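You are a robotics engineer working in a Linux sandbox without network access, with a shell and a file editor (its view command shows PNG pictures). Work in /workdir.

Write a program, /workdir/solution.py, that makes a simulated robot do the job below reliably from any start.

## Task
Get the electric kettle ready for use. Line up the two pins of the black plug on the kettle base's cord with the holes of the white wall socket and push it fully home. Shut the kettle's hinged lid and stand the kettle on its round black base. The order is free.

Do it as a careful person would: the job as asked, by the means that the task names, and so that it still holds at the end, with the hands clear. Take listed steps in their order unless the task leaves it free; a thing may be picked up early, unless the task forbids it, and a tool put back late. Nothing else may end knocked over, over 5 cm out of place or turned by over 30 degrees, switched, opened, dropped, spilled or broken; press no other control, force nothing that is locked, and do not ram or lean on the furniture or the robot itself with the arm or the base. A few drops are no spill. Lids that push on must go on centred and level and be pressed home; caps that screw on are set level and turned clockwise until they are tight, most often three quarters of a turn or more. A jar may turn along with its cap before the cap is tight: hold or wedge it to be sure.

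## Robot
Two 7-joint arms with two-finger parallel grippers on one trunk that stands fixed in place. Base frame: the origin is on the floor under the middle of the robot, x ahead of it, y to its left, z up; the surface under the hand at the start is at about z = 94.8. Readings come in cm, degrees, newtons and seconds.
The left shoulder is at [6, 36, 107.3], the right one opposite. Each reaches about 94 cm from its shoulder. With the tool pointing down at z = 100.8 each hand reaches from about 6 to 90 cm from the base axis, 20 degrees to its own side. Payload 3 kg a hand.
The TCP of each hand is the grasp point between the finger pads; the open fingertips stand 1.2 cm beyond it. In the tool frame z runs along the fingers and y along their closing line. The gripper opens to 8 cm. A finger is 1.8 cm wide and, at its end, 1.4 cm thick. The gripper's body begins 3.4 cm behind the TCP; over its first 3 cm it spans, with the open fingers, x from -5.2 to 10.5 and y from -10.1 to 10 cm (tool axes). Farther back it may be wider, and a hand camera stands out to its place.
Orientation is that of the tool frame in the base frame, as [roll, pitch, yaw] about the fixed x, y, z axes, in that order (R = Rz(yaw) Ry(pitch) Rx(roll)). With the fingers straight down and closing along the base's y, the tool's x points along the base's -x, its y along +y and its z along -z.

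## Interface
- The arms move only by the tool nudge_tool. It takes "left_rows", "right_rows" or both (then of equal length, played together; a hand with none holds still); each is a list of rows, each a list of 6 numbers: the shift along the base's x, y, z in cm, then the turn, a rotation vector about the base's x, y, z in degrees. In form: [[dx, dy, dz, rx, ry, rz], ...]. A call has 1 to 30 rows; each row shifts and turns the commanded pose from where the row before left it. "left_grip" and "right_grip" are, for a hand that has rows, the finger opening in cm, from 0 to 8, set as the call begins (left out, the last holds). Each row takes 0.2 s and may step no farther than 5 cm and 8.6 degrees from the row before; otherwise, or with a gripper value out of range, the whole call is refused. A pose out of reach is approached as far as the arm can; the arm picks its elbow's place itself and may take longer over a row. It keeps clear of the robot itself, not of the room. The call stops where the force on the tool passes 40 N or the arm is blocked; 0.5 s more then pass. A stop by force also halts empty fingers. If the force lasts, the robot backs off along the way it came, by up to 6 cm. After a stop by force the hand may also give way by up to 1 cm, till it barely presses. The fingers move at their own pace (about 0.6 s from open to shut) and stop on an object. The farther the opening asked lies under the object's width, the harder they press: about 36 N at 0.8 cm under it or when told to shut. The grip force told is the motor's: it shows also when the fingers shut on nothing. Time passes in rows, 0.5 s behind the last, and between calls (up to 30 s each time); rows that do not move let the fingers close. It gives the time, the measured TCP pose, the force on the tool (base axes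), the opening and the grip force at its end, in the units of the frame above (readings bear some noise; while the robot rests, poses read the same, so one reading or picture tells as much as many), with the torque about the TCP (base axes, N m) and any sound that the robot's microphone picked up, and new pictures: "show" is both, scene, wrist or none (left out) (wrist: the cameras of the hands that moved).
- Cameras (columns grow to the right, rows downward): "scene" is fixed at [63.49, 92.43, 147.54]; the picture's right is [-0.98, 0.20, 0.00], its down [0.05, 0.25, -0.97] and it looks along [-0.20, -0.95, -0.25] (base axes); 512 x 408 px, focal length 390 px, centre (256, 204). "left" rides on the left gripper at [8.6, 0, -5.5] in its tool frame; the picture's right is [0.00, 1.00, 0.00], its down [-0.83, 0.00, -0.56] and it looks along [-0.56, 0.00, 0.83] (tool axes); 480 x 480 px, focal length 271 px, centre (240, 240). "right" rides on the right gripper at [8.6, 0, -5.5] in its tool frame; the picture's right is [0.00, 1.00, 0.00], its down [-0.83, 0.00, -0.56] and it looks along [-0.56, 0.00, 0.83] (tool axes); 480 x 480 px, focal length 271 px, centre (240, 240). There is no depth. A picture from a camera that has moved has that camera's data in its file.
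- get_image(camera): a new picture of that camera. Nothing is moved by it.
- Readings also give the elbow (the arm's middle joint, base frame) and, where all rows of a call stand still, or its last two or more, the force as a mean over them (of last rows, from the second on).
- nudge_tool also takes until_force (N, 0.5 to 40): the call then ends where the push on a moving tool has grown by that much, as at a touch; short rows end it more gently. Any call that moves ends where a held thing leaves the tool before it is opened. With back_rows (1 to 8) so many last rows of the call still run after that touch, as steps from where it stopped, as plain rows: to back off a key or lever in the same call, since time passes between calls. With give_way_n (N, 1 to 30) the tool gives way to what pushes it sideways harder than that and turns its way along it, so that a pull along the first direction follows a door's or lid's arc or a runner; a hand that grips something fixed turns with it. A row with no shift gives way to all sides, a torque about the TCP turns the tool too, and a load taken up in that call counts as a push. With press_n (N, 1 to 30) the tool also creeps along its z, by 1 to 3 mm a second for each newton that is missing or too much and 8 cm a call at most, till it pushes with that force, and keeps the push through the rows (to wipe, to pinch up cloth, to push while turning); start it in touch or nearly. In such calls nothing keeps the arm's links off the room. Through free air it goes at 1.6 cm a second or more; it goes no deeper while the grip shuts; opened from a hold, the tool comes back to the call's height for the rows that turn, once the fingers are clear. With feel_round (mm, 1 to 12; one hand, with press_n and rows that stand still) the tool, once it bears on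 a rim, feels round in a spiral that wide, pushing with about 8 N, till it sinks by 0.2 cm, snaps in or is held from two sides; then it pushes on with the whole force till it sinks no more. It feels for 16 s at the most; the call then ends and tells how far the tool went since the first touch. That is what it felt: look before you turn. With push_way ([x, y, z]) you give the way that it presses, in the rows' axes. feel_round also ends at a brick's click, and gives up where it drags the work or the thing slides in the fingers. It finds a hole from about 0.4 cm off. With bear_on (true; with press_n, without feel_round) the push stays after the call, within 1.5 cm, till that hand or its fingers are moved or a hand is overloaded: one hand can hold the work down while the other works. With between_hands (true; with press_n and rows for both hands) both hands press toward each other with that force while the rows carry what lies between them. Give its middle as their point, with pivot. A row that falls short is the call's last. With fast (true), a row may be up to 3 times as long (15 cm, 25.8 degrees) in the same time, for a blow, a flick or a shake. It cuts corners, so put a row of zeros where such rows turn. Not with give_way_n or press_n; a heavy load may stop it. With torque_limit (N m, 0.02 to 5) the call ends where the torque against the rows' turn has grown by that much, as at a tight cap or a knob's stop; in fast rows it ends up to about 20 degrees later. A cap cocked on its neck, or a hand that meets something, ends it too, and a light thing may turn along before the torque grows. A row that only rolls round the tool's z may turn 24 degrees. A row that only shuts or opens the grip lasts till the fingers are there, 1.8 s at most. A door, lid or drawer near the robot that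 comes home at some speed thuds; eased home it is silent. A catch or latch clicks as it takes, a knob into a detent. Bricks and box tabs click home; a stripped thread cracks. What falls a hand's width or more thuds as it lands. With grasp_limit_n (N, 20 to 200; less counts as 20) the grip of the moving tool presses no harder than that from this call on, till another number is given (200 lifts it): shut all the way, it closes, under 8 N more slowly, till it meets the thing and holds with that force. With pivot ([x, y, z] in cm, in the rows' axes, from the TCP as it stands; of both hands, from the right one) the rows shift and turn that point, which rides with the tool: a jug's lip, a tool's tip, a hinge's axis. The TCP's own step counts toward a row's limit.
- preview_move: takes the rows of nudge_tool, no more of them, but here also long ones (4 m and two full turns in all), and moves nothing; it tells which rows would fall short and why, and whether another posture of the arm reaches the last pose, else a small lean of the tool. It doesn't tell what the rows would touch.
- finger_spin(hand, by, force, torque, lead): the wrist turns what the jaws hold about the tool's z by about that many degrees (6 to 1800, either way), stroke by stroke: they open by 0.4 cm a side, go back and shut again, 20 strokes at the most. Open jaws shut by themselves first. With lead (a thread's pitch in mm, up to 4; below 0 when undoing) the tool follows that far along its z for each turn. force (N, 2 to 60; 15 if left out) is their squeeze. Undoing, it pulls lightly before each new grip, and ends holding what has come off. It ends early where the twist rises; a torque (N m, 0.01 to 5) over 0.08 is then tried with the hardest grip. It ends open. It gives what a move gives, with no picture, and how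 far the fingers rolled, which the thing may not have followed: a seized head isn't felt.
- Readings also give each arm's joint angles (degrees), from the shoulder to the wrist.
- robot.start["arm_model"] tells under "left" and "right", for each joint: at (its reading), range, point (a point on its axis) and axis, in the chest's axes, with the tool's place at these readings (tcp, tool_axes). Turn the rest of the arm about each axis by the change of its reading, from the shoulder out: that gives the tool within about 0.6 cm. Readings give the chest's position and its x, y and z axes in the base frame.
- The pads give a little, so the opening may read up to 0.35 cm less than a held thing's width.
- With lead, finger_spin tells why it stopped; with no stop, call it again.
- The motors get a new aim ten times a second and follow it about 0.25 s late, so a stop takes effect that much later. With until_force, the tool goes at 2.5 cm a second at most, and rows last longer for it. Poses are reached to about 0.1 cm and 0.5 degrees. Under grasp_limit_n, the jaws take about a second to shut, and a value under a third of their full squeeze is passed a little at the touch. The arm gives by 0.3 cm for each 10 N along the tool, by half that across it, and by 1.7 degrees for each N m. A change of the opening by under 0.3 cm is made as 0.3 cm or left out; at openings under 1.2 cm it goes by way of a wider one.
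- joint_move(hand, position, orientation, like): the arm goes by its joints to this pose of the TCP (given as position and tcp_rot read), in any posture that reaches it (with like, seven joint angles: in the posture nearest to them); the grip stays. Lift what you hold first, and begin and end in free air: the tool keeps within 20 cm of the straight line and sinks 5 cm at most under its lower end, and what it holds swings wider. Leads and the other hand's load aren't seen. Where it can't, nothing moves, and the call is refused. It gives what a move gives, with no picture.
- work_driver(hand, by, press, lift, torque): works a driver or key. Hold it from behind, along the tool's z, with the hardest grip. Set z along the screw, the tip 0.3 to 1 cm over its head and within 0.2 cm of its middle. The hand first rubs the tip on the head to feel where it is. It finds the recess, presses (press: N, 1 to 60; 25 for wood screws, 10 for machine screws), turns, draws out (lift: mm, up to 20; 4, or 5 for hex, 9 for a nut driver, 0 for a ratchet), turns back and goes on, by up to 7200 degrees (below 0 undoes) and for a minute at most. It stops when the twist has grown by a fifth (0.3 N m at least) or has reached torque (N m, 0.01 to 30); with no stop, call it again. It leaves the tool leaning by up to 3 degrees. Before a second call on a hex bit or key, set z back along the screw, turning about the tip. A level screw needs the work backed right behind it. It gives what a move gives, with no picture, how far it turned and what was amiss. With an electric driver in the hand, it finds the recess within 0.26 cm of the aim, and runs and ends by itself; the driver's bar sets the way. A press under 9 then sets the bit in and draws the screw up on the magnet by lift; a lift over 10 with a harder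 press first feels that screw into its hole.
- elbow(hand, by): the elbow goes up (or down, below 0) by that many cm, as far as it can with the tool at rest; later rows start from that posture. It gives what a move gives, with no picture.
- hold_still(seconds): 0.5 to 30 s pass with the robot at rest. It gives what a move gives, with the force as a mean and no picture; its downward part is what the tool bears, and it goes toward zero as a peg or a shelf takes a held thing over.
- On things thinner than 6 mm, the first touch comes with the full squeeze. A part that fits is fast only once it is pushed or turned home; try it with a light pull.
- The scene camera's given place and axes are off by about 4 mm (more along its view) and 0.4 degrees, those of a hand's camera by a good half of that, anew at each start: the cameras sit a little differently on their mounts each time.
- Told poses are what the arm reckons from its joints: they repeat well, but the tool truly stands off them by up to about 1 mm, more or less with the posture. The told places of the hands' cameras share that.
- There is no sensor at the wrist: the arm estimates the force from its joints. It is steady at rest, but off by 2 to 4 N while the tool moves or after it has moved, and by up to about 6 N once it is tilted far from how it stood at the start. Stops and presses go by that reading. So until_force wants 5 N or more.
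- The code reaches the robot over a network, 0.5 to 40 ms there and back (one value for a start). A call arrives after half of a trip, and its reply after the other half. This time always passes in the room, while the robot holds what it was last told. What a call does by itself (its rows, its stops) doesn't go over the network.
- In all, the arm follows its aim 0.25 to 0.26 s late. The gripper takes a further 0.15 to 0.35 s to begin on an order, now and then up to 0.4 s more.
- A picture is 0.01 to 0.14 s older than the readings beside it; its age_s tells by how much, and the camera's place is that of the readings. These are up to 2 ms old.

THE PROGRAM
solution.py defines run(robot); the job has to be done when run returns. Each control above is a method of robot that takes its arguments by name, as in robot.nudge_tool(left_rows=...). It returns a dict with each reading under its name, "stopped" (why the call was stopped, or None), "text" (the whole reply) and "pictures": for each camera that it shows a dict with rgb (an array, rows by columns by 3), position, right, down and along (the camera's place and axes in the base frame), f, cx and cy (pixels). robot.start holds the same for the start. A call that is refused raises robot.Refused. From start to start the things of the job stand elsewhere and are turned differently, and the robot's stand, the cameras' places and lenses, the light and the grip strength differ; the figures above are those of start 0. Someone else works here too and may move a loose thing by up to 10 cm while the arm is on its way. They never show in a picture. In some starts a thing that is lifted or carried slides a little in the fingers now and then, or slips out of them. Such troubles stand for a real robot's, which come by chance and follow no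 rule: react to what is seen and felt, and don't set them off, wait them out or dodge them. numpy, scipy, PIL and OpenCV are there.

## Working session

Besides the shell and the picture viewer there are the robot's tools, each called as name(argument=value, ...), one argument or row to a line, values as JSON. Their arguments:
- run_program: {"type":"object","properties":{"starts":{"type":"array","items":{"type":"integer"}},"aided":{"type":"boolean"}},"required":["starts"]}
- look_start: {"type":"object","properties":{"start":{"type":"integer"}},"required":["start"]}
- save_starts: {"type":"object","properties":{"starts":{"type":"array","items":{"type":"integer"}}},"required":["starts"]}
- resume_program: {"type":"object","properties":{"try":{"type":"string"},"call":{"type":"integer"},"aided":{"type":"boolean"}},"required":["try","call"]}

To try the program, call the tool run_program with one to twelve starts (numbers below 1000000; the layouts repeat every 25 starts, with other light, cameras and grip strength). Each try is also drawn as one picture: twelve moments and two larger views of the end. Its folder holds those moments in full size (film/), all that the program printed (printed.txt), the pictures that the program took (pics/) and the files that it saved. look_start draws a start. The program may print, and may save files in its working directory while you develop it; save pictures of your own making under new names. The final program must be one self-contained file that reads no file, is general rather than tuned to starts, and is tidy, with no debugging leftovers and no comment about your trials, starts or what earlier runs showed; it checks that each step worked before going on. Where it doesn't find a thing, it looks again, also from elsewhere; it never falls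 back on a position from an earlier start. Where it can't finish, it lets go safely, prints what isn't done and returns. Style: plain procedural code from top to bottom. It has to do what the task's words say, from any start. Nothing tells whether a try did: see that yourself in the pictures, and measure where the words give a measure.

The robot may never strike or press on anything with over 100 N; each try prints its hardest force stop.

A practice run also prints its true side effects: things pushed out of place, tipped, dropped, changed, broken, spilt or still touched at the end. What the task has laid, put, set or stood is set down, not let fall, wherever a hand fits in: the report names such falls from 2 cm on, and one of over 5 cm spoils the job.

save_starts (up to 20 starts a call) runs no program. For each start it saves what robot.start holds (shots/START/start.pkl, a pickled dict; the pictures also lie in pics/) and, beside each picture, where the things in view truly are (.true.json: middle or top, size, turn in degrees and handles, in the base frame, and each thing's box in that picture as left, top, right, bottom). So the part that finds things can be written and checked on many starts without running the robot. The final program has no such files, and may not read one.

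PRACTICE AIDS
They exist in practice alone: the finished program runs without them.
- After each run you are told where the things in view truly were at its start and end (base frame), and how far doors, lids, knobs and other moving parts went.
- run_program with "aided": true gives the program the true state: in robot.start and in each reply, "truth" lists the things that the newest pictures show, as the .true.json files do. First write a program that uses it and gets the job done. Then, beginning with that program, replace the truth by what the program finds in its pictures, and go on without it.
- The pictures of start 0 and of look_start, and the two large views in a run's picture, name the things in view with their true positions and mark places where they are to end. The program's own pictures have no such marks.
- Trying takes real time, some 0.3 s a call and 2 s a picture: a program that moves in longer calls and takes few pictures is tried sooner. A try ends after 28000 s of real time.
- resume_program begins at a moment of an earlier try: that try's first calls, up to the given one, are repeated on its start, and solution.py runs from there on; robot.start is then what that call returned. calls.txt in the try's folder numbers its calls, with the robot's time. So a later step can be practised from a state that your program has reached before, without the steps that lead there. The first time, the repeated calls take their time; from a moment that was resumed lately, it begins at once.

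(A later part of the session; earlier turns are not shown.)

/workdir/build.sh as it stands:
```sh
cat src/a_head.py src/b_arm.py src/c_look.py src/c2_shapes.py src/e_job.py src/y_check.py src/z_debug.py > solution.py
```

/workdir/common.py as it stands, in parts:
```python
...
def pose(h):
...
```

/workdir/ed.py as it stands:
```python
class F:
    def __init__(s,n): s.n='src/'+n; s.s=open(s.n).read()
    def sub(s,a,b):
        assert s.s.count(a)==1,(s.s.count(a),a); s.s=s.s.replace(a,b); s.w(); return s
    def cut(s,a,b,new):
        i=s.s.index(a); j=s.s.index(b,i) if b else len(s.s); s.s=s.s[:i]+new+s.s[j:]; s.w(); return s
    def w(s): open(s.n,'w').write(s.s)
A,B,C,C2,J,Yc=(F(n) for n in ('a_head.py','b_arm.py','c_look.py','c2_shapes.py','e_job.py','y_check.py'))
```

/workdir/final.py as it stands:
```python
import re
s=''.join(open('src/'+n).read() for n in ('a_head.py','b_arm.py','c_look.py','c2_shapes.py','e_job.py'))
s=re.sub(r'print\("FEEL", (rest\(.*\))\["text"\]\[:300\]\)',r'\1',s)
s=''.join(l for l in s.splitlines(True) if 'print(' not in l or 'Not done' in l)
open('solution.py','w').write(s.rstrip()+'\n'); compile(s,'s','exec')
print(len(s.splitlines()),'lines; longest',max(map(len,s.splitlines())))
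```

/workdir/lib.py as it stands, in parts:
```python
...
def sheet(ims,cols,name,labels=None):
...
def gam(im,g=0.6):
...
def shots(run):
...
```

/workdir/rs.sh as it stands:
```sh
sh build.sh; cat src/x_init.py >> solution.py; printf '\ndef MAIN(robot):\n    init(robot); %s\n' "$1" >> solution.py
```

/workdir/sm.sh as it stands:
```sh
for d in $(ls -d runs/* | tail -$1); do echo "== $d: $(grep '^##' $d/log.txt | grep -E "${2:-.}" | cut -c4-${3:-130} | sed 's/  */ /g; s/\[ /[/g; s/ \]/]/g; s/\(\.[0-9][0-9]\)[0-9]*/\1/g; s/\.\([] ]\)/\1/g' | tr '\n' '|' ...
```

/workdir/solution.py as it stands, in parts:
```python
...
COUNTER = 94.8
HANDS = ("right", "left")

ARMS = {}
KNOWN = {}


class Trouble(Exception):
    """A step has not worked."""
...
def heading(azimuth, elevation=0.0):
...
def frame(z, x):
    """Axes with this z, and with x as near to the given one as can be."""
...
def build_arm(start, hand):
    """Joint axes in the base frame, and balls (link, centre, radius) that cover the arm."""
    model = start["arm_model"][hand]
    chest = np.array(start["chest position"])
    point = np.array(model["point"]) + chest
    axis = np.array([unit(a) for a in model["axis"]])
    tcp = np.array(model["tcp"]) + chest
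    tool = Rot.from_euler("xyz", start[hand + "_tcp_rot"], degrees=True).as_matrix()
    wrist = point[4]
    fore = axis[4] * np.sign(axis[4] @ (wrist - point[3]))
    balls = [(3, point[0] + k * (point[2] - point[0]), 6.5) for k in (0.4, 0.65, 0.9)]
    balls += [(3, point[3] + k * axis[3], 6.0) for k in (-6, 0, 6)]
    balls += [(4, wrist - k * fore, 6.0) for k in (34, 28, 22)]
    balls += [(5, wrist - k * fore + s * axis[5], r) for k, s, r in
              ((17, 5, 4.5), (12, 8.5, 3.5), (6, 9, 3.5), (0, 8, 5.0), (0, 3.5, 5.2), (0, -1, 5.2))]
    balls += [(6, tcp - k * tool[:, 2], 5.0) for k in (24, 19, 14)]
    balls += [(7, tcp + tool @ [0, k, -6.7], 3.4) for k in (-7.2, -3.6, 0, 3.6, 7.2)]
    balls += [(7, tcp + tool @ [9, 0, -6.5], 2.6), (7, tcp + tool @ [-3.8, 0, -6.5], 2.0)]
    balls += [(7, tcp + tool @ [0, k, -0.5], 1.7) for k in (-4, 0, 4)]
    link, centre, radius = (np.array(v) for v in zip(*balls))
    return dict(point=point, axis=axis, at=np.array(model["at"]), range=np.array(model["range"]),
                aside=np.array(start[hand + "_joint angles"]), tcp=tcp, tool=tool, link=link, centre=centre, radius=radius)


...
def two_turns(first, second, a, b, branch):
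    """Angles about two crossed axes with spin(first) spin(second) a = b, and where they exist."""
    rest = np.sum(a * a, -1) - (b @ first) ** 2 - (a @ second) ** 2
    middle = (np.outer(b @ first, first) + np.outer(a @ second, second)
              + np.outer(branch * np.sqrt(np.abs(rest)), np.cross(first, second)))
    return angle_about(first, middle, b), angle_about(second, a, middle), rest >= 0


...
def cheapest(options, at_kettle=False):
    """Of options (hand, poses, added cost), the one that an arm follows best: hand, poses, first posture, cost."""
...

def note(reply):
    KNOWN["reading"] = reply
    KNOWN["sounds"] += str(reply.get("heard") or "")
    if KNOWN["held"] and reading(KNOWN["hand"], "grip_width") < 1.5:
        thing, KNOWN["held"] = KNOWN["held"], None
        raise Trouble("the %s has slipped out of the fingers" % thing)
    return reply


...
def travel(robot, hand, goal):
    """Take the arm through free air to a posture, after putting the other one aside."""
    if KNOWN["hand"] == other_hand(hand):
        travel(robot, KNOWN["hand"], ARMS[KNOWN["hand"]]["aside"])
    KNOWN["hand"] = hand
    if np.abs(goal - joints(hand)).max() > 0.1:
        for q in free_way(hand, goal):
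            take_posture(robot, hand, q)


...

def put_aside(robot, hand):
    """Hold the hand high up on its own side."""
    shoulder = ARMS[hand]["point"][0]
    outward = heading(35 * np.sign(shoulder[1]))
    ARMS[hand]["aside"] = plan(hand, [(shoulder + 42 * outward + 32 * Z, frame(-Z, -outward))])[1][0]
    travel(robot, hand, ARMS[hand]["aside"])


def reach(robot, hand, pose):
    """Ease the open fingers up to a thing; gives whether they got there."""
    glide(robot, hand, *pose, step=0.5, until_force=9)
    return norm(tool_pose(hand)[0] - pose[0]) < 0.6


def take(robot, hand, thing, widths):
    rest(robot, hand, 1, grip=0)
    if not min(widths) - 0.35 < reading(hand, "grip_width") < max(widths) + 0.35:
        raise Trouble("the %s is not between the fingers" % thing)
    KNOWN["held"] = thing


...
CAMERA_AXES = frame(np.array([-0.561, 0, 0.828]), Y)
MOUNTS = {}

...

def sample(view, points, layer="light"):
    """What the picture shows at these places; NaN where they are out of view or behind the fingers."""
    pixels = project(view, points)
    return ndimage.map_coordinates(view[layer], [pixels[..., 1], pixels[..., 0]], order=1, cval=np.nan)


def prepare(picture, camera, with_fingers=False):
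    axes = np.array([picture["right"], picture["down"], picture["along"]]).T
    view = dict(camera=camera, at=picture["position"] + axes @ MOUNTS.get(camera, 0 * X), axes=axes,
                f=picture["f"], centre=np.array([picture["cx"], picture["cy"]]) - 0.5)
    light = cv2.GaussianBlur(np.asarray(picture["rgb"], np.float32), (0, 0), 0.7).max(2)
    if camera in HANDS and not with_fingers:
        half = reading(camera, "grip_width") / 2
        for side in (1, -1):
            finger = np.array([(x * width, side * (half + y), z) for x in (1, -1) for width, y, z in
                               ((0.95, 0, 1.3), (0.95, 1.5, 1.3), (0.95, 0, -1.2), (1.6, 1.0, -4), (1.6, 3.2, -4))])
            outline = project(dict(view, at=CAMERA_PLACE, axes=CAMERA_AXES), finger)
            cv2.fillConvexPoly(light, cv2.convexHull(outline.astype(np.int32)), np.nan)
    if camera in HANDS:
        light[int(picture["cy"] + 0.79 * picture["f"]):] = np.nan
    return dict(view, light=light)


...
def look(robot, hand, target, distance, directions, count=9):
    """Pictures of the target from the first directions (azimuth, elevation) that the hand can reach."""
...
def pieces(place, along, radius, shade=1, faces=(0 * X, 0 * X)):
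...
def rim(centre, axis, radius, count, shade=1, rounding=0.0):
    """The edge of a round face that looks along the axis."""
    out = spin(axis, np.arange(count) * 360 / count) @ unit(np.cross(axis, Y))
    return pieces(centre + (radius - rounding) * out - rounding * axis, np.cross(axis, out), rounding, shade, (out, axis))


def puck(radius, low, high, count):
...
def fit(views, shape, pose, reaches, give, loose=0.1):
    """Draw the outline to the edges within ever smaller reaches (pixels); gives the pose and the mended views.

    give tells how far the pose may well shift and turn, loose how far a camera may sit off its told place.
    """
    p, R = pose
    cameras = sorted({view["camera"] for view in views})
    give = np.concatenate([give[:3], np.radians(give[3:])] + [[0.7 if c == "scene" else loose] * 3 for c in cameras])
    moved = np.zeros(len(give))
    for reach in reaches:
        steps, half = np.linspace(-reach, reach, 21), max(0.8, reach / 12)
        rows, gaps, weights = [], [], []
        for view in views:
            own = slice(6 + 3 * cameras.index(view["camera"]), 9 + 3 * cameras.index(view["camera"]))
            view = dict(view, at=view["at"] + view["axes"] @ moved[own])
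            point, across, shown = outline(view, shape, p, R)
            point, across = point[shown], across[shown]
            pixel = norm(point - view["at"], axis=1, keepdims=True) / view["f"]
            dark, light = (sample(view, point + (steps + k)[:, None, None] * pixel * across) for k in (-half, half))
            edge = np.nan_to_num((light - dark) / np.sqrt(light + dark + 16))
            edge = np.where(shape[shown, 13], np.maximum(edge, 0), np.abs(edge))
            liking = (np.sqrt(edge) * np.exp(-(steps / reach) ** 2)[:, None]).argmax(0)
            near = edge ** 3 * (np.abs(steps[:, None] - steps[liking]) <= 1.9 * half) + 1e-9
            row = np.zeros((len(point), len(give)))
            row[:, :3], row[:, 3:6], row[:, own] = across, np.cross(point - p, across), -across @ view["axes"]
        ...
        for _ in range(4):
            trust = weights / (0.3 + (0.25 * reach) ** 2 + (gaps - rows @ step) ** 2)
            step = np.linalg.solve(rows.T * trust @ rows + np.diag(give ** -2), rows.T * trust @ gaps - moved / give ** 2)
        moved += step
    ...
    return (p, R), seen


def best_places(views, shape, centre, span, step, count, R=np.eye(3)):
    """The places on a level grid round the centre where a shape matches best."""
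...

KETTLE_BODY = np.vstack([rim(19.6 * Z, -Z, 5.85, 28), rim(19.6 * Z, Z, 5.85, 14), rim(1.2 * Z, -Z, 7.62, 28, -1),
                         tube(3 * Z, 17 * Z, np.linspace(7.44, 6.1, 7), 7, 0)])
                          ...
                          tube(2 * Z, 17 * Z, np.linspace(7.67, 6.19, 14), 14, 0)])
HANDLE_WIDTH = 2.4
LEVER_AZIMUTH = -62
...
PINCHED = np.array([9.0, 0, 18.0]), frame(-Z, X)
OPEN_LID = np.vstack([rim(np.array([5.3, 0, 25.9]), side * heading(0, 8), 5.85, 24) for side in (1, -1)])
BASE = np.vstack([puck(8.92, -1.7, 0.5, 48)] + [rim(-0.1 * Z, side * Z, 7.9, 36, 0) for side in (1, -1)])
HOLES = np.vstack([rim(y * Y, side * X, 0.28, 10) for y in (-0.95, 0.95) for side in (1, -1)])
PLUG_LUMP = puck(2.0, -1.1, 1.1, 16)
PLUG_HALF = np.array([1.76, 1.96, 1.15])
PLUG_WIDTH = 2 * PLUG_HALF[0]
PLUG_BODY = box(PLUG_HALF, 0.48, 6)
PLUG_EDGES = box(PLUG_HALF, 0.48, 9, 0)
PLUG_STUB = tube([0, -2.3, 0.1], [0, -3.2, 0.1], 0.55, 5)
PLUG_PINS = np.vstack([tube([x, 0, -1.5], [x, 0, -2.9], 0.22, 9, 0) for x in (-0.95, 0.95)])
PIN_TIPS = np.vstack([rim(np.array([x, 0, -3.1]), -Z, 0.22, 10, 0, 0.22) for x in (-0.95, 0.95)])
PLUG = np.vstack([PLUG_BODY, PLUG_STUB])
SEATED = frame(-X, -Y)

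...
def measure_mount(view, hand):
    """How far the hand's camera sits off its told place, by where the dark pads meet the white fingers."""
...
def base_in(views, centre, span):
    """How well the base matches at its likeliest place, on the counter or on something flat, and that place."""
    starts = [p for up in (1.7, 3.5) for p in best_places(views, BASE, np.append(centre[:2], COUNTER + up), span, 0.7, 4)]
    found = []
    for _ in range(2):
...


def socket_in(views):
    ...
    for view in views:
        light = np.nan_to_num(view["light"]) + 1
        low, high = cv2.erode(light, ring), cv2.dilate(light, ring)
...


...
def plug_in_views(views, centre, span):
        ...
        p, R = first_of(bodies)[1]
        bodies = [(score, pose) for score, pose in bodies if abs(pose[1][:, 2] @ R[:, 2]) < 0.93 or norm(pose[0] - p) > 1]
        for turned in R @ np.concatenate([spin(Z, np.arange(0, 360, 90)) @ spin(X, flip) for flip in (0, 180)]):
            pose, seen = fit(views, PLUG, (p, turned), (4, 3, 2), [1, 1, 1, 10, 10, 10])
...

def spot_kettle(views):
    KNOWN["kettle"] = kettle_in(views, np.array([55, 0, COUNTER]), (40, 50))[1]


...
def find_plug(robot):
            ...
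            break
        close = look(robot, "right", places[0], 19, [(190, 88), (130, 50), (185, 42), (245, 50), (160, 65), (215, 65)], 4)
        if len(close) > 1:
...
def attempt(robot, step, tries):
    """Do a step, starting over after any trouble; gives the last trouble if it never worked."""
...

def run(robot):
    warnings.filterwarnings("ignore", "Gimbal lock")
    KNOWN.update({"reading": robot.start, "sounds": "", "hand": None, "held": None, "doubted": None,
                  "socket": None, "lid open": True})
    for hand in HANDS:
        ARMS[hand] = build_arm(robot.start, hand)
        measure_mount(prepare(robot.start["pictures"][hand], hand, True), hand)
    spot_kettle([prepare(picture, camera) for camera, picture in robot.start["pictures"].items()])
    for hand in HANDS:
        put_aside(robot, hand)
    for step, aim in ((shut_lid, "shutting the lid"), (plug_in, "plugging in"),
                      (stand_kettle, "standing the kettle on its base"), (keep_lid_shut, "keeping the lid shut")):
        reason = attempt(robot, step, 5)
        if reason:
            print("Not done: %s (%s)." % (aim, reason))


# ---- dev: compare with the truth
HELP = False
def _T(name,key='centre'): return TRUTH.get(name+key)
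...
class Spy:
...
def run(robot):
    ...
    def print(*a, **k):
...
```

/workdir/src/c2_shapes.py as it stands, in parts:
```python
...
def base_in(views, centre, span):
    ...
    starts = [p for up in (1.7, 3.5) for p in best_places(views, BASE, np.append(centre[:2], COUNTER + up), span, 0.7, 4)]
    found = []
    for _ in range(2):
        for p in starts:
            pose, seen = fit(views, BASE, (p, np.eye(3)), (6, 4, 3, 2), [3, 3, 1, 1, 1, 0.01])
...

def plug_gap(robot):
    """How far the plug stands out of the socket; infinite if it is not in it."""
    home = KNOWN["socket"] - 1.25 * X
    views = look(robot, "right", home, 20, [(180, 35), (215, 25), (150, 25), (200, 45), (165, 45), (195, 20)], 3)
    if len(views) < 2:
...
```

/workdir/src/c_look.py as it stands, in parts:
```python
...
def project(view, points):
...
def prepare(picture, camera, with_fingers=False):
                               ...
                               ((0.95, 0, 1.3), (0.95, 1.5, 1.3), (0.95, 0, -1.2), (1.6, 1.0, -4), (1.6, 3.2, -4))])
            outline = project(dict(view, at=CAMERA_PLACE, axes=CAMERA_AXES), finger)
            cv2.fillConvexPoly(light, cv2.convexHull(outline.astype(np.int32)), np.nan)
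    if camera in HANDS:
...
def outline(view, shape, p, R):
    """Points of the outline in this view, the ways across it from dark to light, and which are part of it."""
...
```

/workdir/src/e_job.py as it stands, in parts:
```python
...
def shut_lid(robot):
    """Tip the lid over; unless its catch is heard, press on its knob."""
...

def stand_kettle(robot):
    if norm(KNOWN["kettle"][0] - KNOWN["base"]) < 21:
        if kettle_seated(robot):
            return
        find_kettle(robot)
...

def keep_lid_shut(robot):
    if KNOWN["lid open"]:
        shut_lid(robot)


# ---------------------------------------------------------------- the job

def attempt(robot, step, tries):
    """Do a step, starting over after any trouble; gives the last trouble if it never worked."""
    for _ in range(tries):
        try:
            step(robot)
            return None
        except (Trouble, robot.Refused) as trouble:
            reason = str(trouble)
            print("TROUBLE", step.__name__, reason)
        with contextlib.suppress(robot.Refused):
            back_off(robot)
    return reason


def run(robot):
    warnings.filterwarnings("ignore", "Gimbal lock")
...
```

View /workdir/v/b.png

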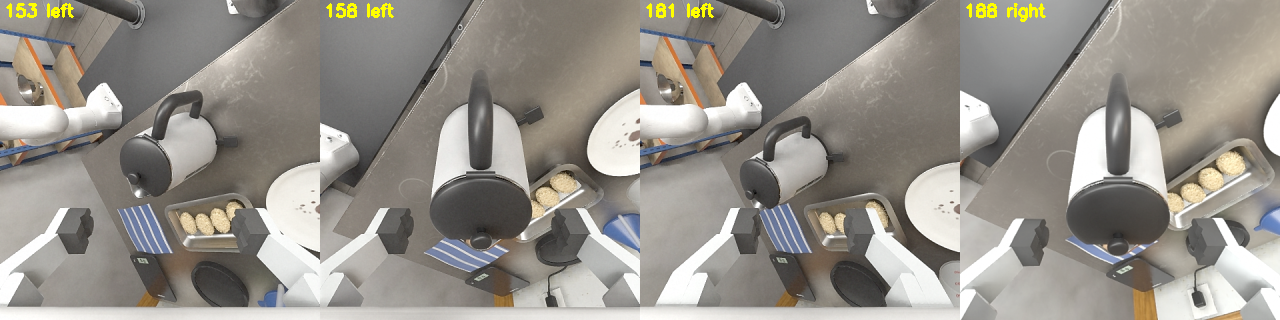

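```bash
cd /workdir && cp -r src old/src4 && cat > /tmp/e.py <<'EOF'
from ed import *
A.sub('''ARMS = {}
KNOWN = {}
''','''ARMS = {}   # the model of each arm
KNOWN = {}  # the newest reading, the hand at work, what it holds, and where things were last seen
''')
B.sub('''                aside=np.array(start[hand + "_joint angles"]), tcp=tcp, tool=tool, link=link, centre=centre, radius=radius)''',
'''                aside=np.array(start[hand + "_joint angles"]), tcp=tcp, tool=tool,
                link=link, centre=centre, radius=radius)''')
B.sub('''    rest = np.sum(a * a, -1)''','''    room = np.sum(a * a, -1)''').sub('np.abs(rest)','np.abs(room)').sub('rest >= 0','room >= 0')
B.cut('def put_aside','def reach','''def put_hands_aside(robot):
    """Hold each hand high up on its own side."""
    for hand in HANDS:
        shoulder = ARMS[hand]["point"][0]
        outward = heading(35 * np.sign(shoulder[1]))
        posture = cheapest([(hand, [(shoulder + 42 * outward + 32 * Z, frame(-Z, -outward))], 0)])[2]
        if posture is None:
            raise Trouble("the %s arm has no room" % hand)
        ARMS[hand]["aside"] = posture
        travel(robot, hand, posture)


def withdraw(robot):
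    travel(robot, KNOWN["hand"], ARMS[KNOWN["hand"]]["aside"])


''')
B.sub('''        travel(robot, KNOWN["hand"], ARMS[KNOWN["hand"]]["aside"])
    KNOWN["hand"] = hand''','''        withdraw(robot)
    KNOWN["hand"] = hand''')
B.sub('''def note(reply):
''','''def note(reply):
    """Keep the readings and sounds of a reply, and notice if the held thing is gone."""
''')
B.sub('''def take(robot, hand, thing, widths):
''','''def take(robot, hand, thing, widths):
    """Shut the fingers, and check by their opening that they hold the thing."""
''')
C.sub('MOUNTS = {}','MOUNTS = {}  # how far each hand\'s camera sits off its told place')
C.sub('''def prepare(picture, camera, with_fingers=False):
''','''def prepare(picture, camera, with_fingers=False):
    """A view: the camera's data and the picture's brightness, with the gripper blanked out."""
''')
C.sub('def sample(view, points, layer="light"):','def sample(view, points):').sub('view[layer]','view["light"]')
C.sub('''    return pieces(centre + (radius - rounding) * out - rounding * axis, np.cross(axis, out), rounding, shade, (out, axis))''',
'''    place = centre + (radius - rounding) * out - rounding * axis
    return pieces(place, np.cross(axis, out), rounding, shade, (out, axis))''')
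C.sub('''    for reach in reaches:
        steps, half = np.linspace(-reach, reach, 21), max(0.8, reach / 12)''','''    for far in reaches:
        steps, half = np.linspace(-far, far, 21), max(0.8, far / 12)''').sub('(steps / reach)','(steps / far)').sub('(0.25 * reach)','(0.25 * far)')
C.sub('''            step = np.linalg.solve(rows.T * trust @ rows + np.diag(give ** -2), rows.T * trust @ gaps - moved / give ** 2)''',
'''            pull = rows.T * trust
            step = np.linalg.solve(pull @ rows + np.diag(give ** -2), pull @ gaps - moved / give ** 2)''')
C2.sub('KETTLE_BODY = np.vstack','''# The kettle's frame: origin under the middle of its foot, x toward the handle.
KETTLE_BODY = np.vstack''')
C2.cut('HANDLE_WIDTH = 2.4','PLUG_LUMP','''OPEN_LID = np.vstack([rim(np.array([5.3, 0, 25.9]), side * heading(0, 8), 5.85, 24) for side in (1, -1)])
HANDLE_WIDTH = 2.4
LEVER_AZIMUTH = -62
BRACED = np.array([8.05, 0, 17.05]), frame(-X - Z, X - Z)  # the tool on the handle, for carrying
PINCHED = np.array([9.0, 0, 18.0]), frame(-Z, X)           # the tool on the handle, for turning

# The base's origin is where the kettle stands on it; the socket's is between its holes.
BASE = np.vstack([puck(8.92, -1.7, 0.5, 48)] + [rim(-0.1 * Z, side * Z, 7.9, 36, 0) for side in (1, -1)])
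HOLES = np.vstack([rim(y * Y, side * X, 0.28, 10) for y in (-0.95, 0.95) for side in (1, -1)])

# The plug's frame: origin in the middle of its body, the pins toward -z, the cord toward -y.
''')
C2.sub('SEATED = frame(-X, -Y)','SEATED = frame(-X, -Y)  # the plug\'s axes in the socket')
C2.sub('''    starts = [p for up in (1.7, 3.5) for p in best_places(views, BASE, np.append(centre[:2], COUNTER + up), span, 0.7, 4)]''',
'''    starts = [p for up in (1.7, 3.5)
              for p in best_places(views, BASE, np.append(centre[:2], COUNTER + up), span, 0.7, 4)]''')
C2.sub('''        bodies = [(score, pose) for score, pose in bodies if abs(pose[1][:, 2] @ R[:, 2]) < 0.93 or norm(pose[0] - p) > 1]''',
'''        bodies = [(score, pose) for score, pose in bodies
                  if abs(pose[1][:, 2] @ R[:, 2]) < 0.93 or norm(pose[0] - p) > 1]''')
C2.sub('''def spot_kettle(views):
''','''def spot_kettle(views):
    """Search the whole counter within reach for the kettle."""
''')
C2.sub('''        close = look(robot, "right", places[0], 19, [(190, 88), (130, 50), (185, 42), (245, 50), (160, 65), (215, 65)], 4)''',
'''        directions = [(190, 88), (130, 50), (185, 42), (245, 50), (160, 65), (215, 65)]
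        close = look(robot, "right", places[0], 19, directions, 4)''')
J.cut('def run(robot)',None,'''def run(robot):
    warnings.filterwarnings("ignore", "Gimbal lock")
    KNOWN.update({"reading": robot.start, "sounds": "", "hand": HANDS[0], "held": None, "doubted": None,
                  "socket": None, "lid open": True})
    MOUNTS.clear()
    for hand in HANDS:
        ARMS[hand] = build_arm(robot.start, hand)
        measure_mount(prepare(robot.start["pictures"][hand], hand, True), hand)
    spot_kettle([prepare(picture, camera) for camera, picture in robot.start["pictures"].items()])
    for step, aim in ((put_hands_aside, "making room"),
                      (shut_lid, "shutting the lid"),
                      (plug_in, "plugging in"),
                      (stand_kettle, "standing the kettle on its base"),
                      (keep_lid_shut, "keeping the lid shut"),
                      (withdraw, "taking the hands clear")):
        reason = attempt(robot, step, 5)
        if reason:
            print("Not done: %s (%s)." % (aim, reason))
''')
EOF
PYTHONPATH=. python /tmp/e.py && python final.py && awk 'length>120{print FNR": "$0}' solution.py; python - <<'EOF'
import ast,re
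s=open('/workdir/solution.py').read(); t=ast.parse(s)
names=[n.name for n in t.body if isinstance(n,(ast.FunctionDef,ast.ClassDef))]+[x.id for n in t.body if isinstance(n,ast.Assign) for tg in n.targets for x in ast.walk(tg) if isinstance(x,ast.Name)]
loads={x.id for x in ast.walk(t) if isinstance(x,ast.Name) and isinstance(x.ctx,ast.Load)}
print('unused',[n for n in names if n not in loads])
for f in t.body:
    if isinstance(f,ast.FunctionDef):
        st={x.id for x in ast.walk(f) if isinstance(x,ast.Name) and isinstance(x.ctx,ast.Store)}|{a.arg for a in f.args.args}
        ld={x.id for x in ast.walk(f) if isinstance(x,ast.Name) and isinstance(x.ctx,ast.Load)}
        if st-ld-{'_'}: print(f.name,'unused',st-ld-{'_'})
        if st&set(names): print(f.name,'shadows',st&set(names))
EOF
grep -n "print\|open(" solution.py; grep -n "put_aside" *.py rs.sh src/* | cut -c1-100
```

```text
1266 lines; longest 122
855:         for pitch, sunk, slide in ((0, 0, 0.1), (-4, 0, 0.1), (-4, 0, 0.5), (-12, 0, 0.5), (-2, 1.4, 0.3), (0, 2.2, 0.3)):
unused ['run']
prepare shadows {'outline'}
1266:            print("Not done: %s (%s)." % (aim, reason))
```

```bash
cd /workdir && cat > /tmp/e.py <<'EOF'
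from ed import *
C.sub('outline = project(dict','corners = project(dict').sub('cv2.convexHull(outline.astype','cv2.convexHull(corners.astype')
C2.sub('''    found = []
    for roll in (0, -10, 10, -20, 20):
        for pitch, sunk, slide in ((0, 0, 0.1), (-4, 0, 0.1), (-4, 0, 0.5), (-12, 0, 0.5), (-2, 1.4, 0.3), (0, 2.2, 0.3)):''',
'''    hangs = (0, 0, 0.1), (-4, 0, 0.1), (-4, 0, 0.5), (-12, 0, 0.5), (-2, 1.4, 0.3), (0, 2.2, 0.3)
    found = []
    for roll in (0, -10, 10, -20, 20):
        for pitch, sunk, slide in hangs:''')
EOF
PYTHONPATH=. python /tmp/e.py && python final.py && python -c "import solution" && sh build.sh
```

```text
1267 lines; longest 119
```

run_program(
  starts=[214,216,218,212,210,211],
)

```text
start 214: the program ran to its end; ended at 300 s after 188 calls; force stops 0; side effects: none; picture: runs/026_start214/film.png
truly, at the start (base frame, cm): kettle plug middle [80.3, -23.8, 96.9], turned -63.0 degrees; wall socket middle [95.2, -26.5, 103.6], turned -90.0 degrees; kettle lid middle [28.7, 1.7, 120.4], turned to 81.8 degrees (shut 0.0, open 82.0); kettle middle [28.1, 3.8, 104.6], turned -74.0 degrees; kettle base top [78.0, -10.2, 96.5], turned -90.0 degrees; breaded croquette middle [55.7, 8.0, 96.2]; breaded croquette middle [56.6, 2.6, 96.2]; steel pan middle [56.5, 0.0, 96.8], turned -90.0 degrees; side plate middle [56.5, 25.0, 95.8], turned -90.0 degrees; dish cloth middle [58.2, -32.2, 94.9], its own corners [[47.8, -21.4, 95.1], [47.2, -42.0, 94.9], [68.1, -42.7, 94.9], [68.6, -22.0, 94.9]], 100% lying open; breaded croquette middle [57.4, -2.6, 96.2]; measuring jug middle [74.5, 19.0, 102.0], turned -90.0 degrees
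truly, at the end (base frame, cm): kettle lid middle [81.0, -9.3, 116.3], turned to -0.0 degrees (shut 0.0, open 82.0); kettle middle [78.2, -9.7, 106.2], turned -170.0 degrees
truly, parts that move: kettle lid turns from 0 (shut) to 82 (open) degrees: 81.8 at the start, -0 to 81.8 on the way, -0 at the end; kettle switch turns from 0 (shut) to 14 (open) degrees: 0 at the start, 0 to 0 on the way, 0 at the end; light switch rocker turns from -7 (shut) to 7 (open) degrees: 7 at the start, 7 to 7 on the way, 7 at the end; kitchen scale tare button slides from 0 (shut) to 2 (open) mm: -0 at the start, -0 to -0 on the way, -0 at the end

start 216: the program ran to its end; ended at 303 s after 186 calls; force stops 0; side effects: none; picture: runs/026_start216/film.png
truly, at the start (base frame, cm): kettle plug middle [79.2, -11.6, 96.9], turned 87.0 degrees; wall socket middle [95.2, -11.5, 103.6], turned -90.0 degrees; kettle lid middle [34.3, 1.6, 120.4], turned to 81.8 degrees (shut 0.0, open 82.0); kettle middle [32.1, 1.4, 104.6], turned 3.0 degrees; kettle base top [81.5, 4.3, 96.5], turned -95.0 degrees
truly, at the end (base frame, cm): kettle plug middle [93.8, -11.5, 103.6], turned -90.0 degrees; wall socket middle [95.2, -11.5, 103.6], turned -90.0 degrees; kettle lid middle [81.5, 6.0, 116.3], turned to -0.0 degrees (shut 0.0, open 82.0); kettle middle [78.7, 5.6, 106.2], turned -170.0 degrees; noodle bowl middle [56.5, 60.0, 98.7], turned -90.0 degrees
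truly, parts that move: kettle lid turns from 0 (shut) to 82 (open) degrees: 81.8 at the start, -0 to 81.8 on the way, -0 at the end; kettle switch turns from 0 (shut) to 14 (open) degrees: 0 at the start, 0 to 0 on the way, 0 at the end; soap pump slides from 0 (shut) to 14 (open) mm: -0 at the start, -0 to -0 on the way, -0 at the end; kitchen scale tare button slides from 0 (shut) to 2 (open) mm: -0 at the start, -0 to -0 on the way, -0 at the end; light switch rocker turns from -7 (shut) to 7 (open) degrees: 7 at the start, 7 to 7 on the way, 7 at the end

start 218: the program ran to its end; ended at 355 s after 211 calls; force stops 0; side effects: none; picture: runs/026_start218/film.png
truly, at the start (base frame, cm): kettle plug middle [80.0, -20.9, 96.9], turned -171.0 degrees; wall socket middle [95.2, -21.5, 103.6], turned -90.0 degrees; kettle lid middle [33.5, 4.6, 120.4], turned to 81.8 degrees (shut 0.0, open 82.0); kettle middle [33.7, 6.8, 104.6], turned -95.0 degrees; kettle base top [78.0, -5.2, 96.5], turned -90.0 degrees
truly, at the end (base frame, cm): kettle lid middle [79.0, -7.5, 116.3], turned to -0.0 degrees (shut 0.0, open 82.0); kettle middle [76.2, -7.9, 106.2], turned -170.0 degrees; noodle bowl middle [56.5, 50.0, 98.7], turned -90.0 degrees
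truly, parts that move: kettle lid turns from 0 (shut) to 82 (open) degrees: 81.8 at the start, -0 to 81.8 on the way, -0 at the end; kettle switch turns from 0 (shut) to 14 (open) degrees: 0 at the start, 0 to 0 on the way, 0 at the end; soap pump slides from 0 (shut) to 14 (open) mm: -0 at the start, -0 to -0 on the way, -0 at the end; kitchen scale tare button slides from 0 (shut) to 2 (open) mm: -0 at the start, -0 to -0 on the way, -0 at the end

start 212: the program ran to its end; ended at 311 s after 187 calls; force stops 0; side effects: none; picture: runs/026_start212/film.png
truly, at the start (base frame, cm): kettle plug middle [81.0, -19.5, 96.9], turned -171.0 degrees; wall socket middle [95.2, -21.5, 103.6], turned -90.0 degrees; kettle lid middle [31.0, 12.6, 120.4], turned to 81.8 degrees (shut 0.0, open 82.0); kettle middle [29.3, 13.9, 104.6], turned -38.0 degrees; kettle base top [78.0, -5.2, 96.5], turned -90.0 degrees
truly, at the end (base frame, cm): kettle plug middle [93.8, -21.5, 103.6], turned -90.0 degrees; wall socket middle [95.2, -21.5, 103.6], turned -90.0 degrees; kettle lid middle [79.0, -5.3, 116.3], turned to -0.0 degrees (shut 0.0, open 82.0); kettle middle [76.3, -5.7, 106.2], turned -170.0 degrees; noodle bowl middle [56.5, 50.0, 98.7], turned -90.0 degrees
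truly, parts that move: kettle lid turns from 0 (shut) to 82 (open) degrees: 81.8 at the start, -0 to 81.8 on the way, -0 at the end; kettle switch turns from 0 (shut) to 14 (open) degrees: 0 at the start, 0 to 0 on the way, 0 at the end; light switch rocker turns from -7 (shut) to 7 (open) degrees: 7 at the start, 7 to 7 on the way, 7 at the end; kitchen scale tare button slides from 0 (shut) to 2 (open) mm: -0 at the start, -0 to -0 on the way, -0 at the end

start 210: the program ran to its end; ended at 363 s after 216 calls; force stops 0; side effects: none; picture: runs/026_start210/film.png
truly, at the start (base frame, cm): kettle plug middle [81.5, -22.5, 96.9], turned 143.0 degrees; wall socket middle [95.2, -21.5, 103.6], turned -90.0 degrees; kettle lid middle [27.7, -4.0, 120.4], turned to 81.8 degrees (shut 0.0, open 82.0); kettle middle [29.6, -3.0, 104.6], turned -152.0 degrees; kettle base top [78.0, -5.2, 96.5], turned -90.0 degrees
truly, at the end (base frame, cm): wall socket middle [95.2, -21.5, 103.6], turned -90.0 degrees; kettle lid middle [77.5, -7.6, 116.3], turned to -0.0 degrees (shut 0.0, open 82.0); kettle middle [74.7, -8.0, 106.2], turned -170.0 degrees
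truly, parts that move: kettle lid turns from 0 (shut) to 82 (open) degrees: 81.8 at the start, -0 to 81.8 on the way, -0 at the end; kettle switch turns from 0 (shut) to 14 (open) degrees: 0 at the start, 0 to 0 on the way, 0 at the end; light switch rocker turns from -7 (shut) to 7 (open) degrees: 7 at the start, 7 to 7 on the way, 7 at the end; kitchen scale tare button slides from 0 (shut) to 2 (open) mm: -0 at the start, -0 to -0 on the way, -0 at the end

start 211: the program ran to its end; ended at 309 s after 190 calls; force stops 0; side effects: none; picture: runs/026_start211/film.png
truly, at the start (base frame, cm): kettle plug middle [78.4, -21.3, 96.8], turned -33.0 degrees; wall socket middle [95.2, -21.5, 103.6], turned -90.0 degrees; kettle lid middle [26.2, -21.4, 120.4], turned to 81.8 degrees (shut 0.0, open 82.0); kettle middle [26.3, -19.2, 104.6], turned -93.0 degrees; kettle base top [85.6, -6.3, 96.5], turned -168.0 degrees
truly, at the end (base frame, cm): kettle lid middle [85.9, -4.7, 116.3], turned to -0.0 degrees (shut 0.0, open 82.0); kettle middle [83.1, -5.2, 106.2], turned -170.0 degrees
truly, parts that move: kettle lid turns from 0 (shut) to 82 (open) degrees: 81.8 at the start, -0 to 81.8 on the way, -0 at the end; kettle switch turns from 0 (shut) to 14 (open) degrees: 0 at the start, 0 to 0 on the way, 0 at the end; light switch rocker turns from -7 (shut) to 7 (open) degrees: 7 at the start, 7 to 7 on the way, 7 at the end; kitchen scale tare button slides from 0 (shut) to 2 (open) mm: -0 at the start, -0 to -0 on the way, -0 at the end
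```

```bash
cd /workdir && sh sm.sh 6 'TROU|CAU|FEEL|pushed|seated|kettle_grasp|Not|before|Trace|REFUSED|plug_gap'; cat > /tmp/e.py <<'EOF'
from ed import *
B.sub('''def withdraw(robot):
    travel(robot, KNOWN["hand"], ARMS[KNOWN["hand"]]["aside"])


''','').sub('''        withdraw(robot)
''','''        travel(robot, KNOWN["hand"], ARMS[KNOWN["hand"]]["aside"])
''')
C2.sub('def plug_gap(robot):','def plug_gap(robot, distance=20, directions=((180, 35), (215, 25), (150, 25), (200, 45), (165, 45), (195, 20))):')
C2.sub('home, 20, [(180, 35), (215, 25), (150, 25), (200, 45), (165, 45), (195, 20)], 3)','home, distance, directions, 3)')
J.sub('''def stand_kettle(robot):
''','''def stand_kettle(robot):
    if KNOWN["base"] is None:
        raise Trouble("the base has not been found")
''')
J.sub('''def keep_lid_shut(robot):
    if KNOWN["lid open"]:
        shut_lid(robot)


# ---------------------------------------------------------------- the job

''','''# ---------------------------------------------------------------- the job

def keep_lid_shut(robot):
    if KNOWN["lid open"]:
        shut_lid(robot)


def stand_back(robot):
    """Take the hand well clear, on the side away from the kettle, and see that the plug is still in."""
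    if KNOWN["socket"] is None:
        raise Trouble("the socket has not been found")
    side = np.sign(KNOWN["base"][1] - KNOWN["socket"][1])
    if plug_gap(robot, 42, [(180 + side * off, up) for off, up in ((35, 35), (20, 30), (10, 45), (25, 50), (5, 55))]) > 1:
        raise Trouble("the plug is not to be seen in the socket")


''')
J.sub('"socket": None, "lid open": True','"socket": None, "base": None, "lid open": True')
J.sub('(withdraw, "taking the hands clear")','(stand_back, "keeping the plug in")')
J.sub('''    if plug_gap(robot, 42, [(180 + side * off, up) for off, up in ((35, 35), (20, 30), (10, 45), (25, 50), (5, 55))]) > 1:
''','''    directions = [(180 + side * off, up) for off, up in ((35, 35), (20, 30), (10, 45), (25, 50), (5, 55))]
    if plug_gap(robot, 42, directions) > 1:
''')
EOF
PYTHONPATH=. python /tmp/e.py && python final.py && python -c "import solution" && sh build.sh && python - <<'EOF'
import lib,cv2
ims=[];lab=[]
for s in (214,216,218,212,210,211):
    S=lib.shots('026_start%d'%s)[-1]; ims.append(cv2.resize(lib.gam(S['rgb'],.7),(380,380),interpolation=cv2.INTER_AREA)); lab.append(s)
lib.sheet(ims,3,'v/a.png',lab)
EOF
```

```text
== runs/026_start210: 101 pushed snap [-17.7 5.9 2.2]|111 plug_gap 0.92 [-0 0.05 -0.07] [0.29 1.15 0.71]|213 seated 0.72 [0.27 0.07 0.11] 0.41 0.17|
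== runs/026_start211: 104 pushed snap [-16.7 -3.3 -3.4]|114 plug_gap 0.92 [-0.05 -0 -0.02] [-0.21 1.14 0.03]|187 seated 0.75 [0.25 0.09 0.08] 1.02 0.11|
== runs/026_start212: 97 pushed snap [-17.7 -5.6 -3.3]|107 plug_gap 0.92 [-0.13 0.04 -0.11] [0.05 1.17 0.71]|184 seated 0.73 [0.33 0.09 0.07] 0.71 0.11|
== runs/026_start214: 97 pushed snap [-22.3 -1.1 0.5]|107 plug_gap 0.92 [0.02 -0.01 -0.06] [-0.22 0.53 0.44]|185 seated 0.74 [0.16 -0.01 0.12] 0.69 0.13|
== runs/026_start216: 99 pushed snap [-18.6 -2.2 0.5]|108 plug_gap 0.92 [-0.02 0 0.03] [-0.32 0.86 -0.22]|184 seated 0.74 [0.16 0.04 0.03] 0.24 0.10|
== runs/026_start218: 96 pushed snap [-23 -4.1 -2.3]|106 plug_gap 0.92 [-0.14 0.05 -0.02] [-0.02 0.64 0.63]|129 TROUBLE stand_kettle the kettle has been moved|209 seated 0.74 [0.23 0.32 0.19] 0.62 0.06|
1275 lines; longest 119
```

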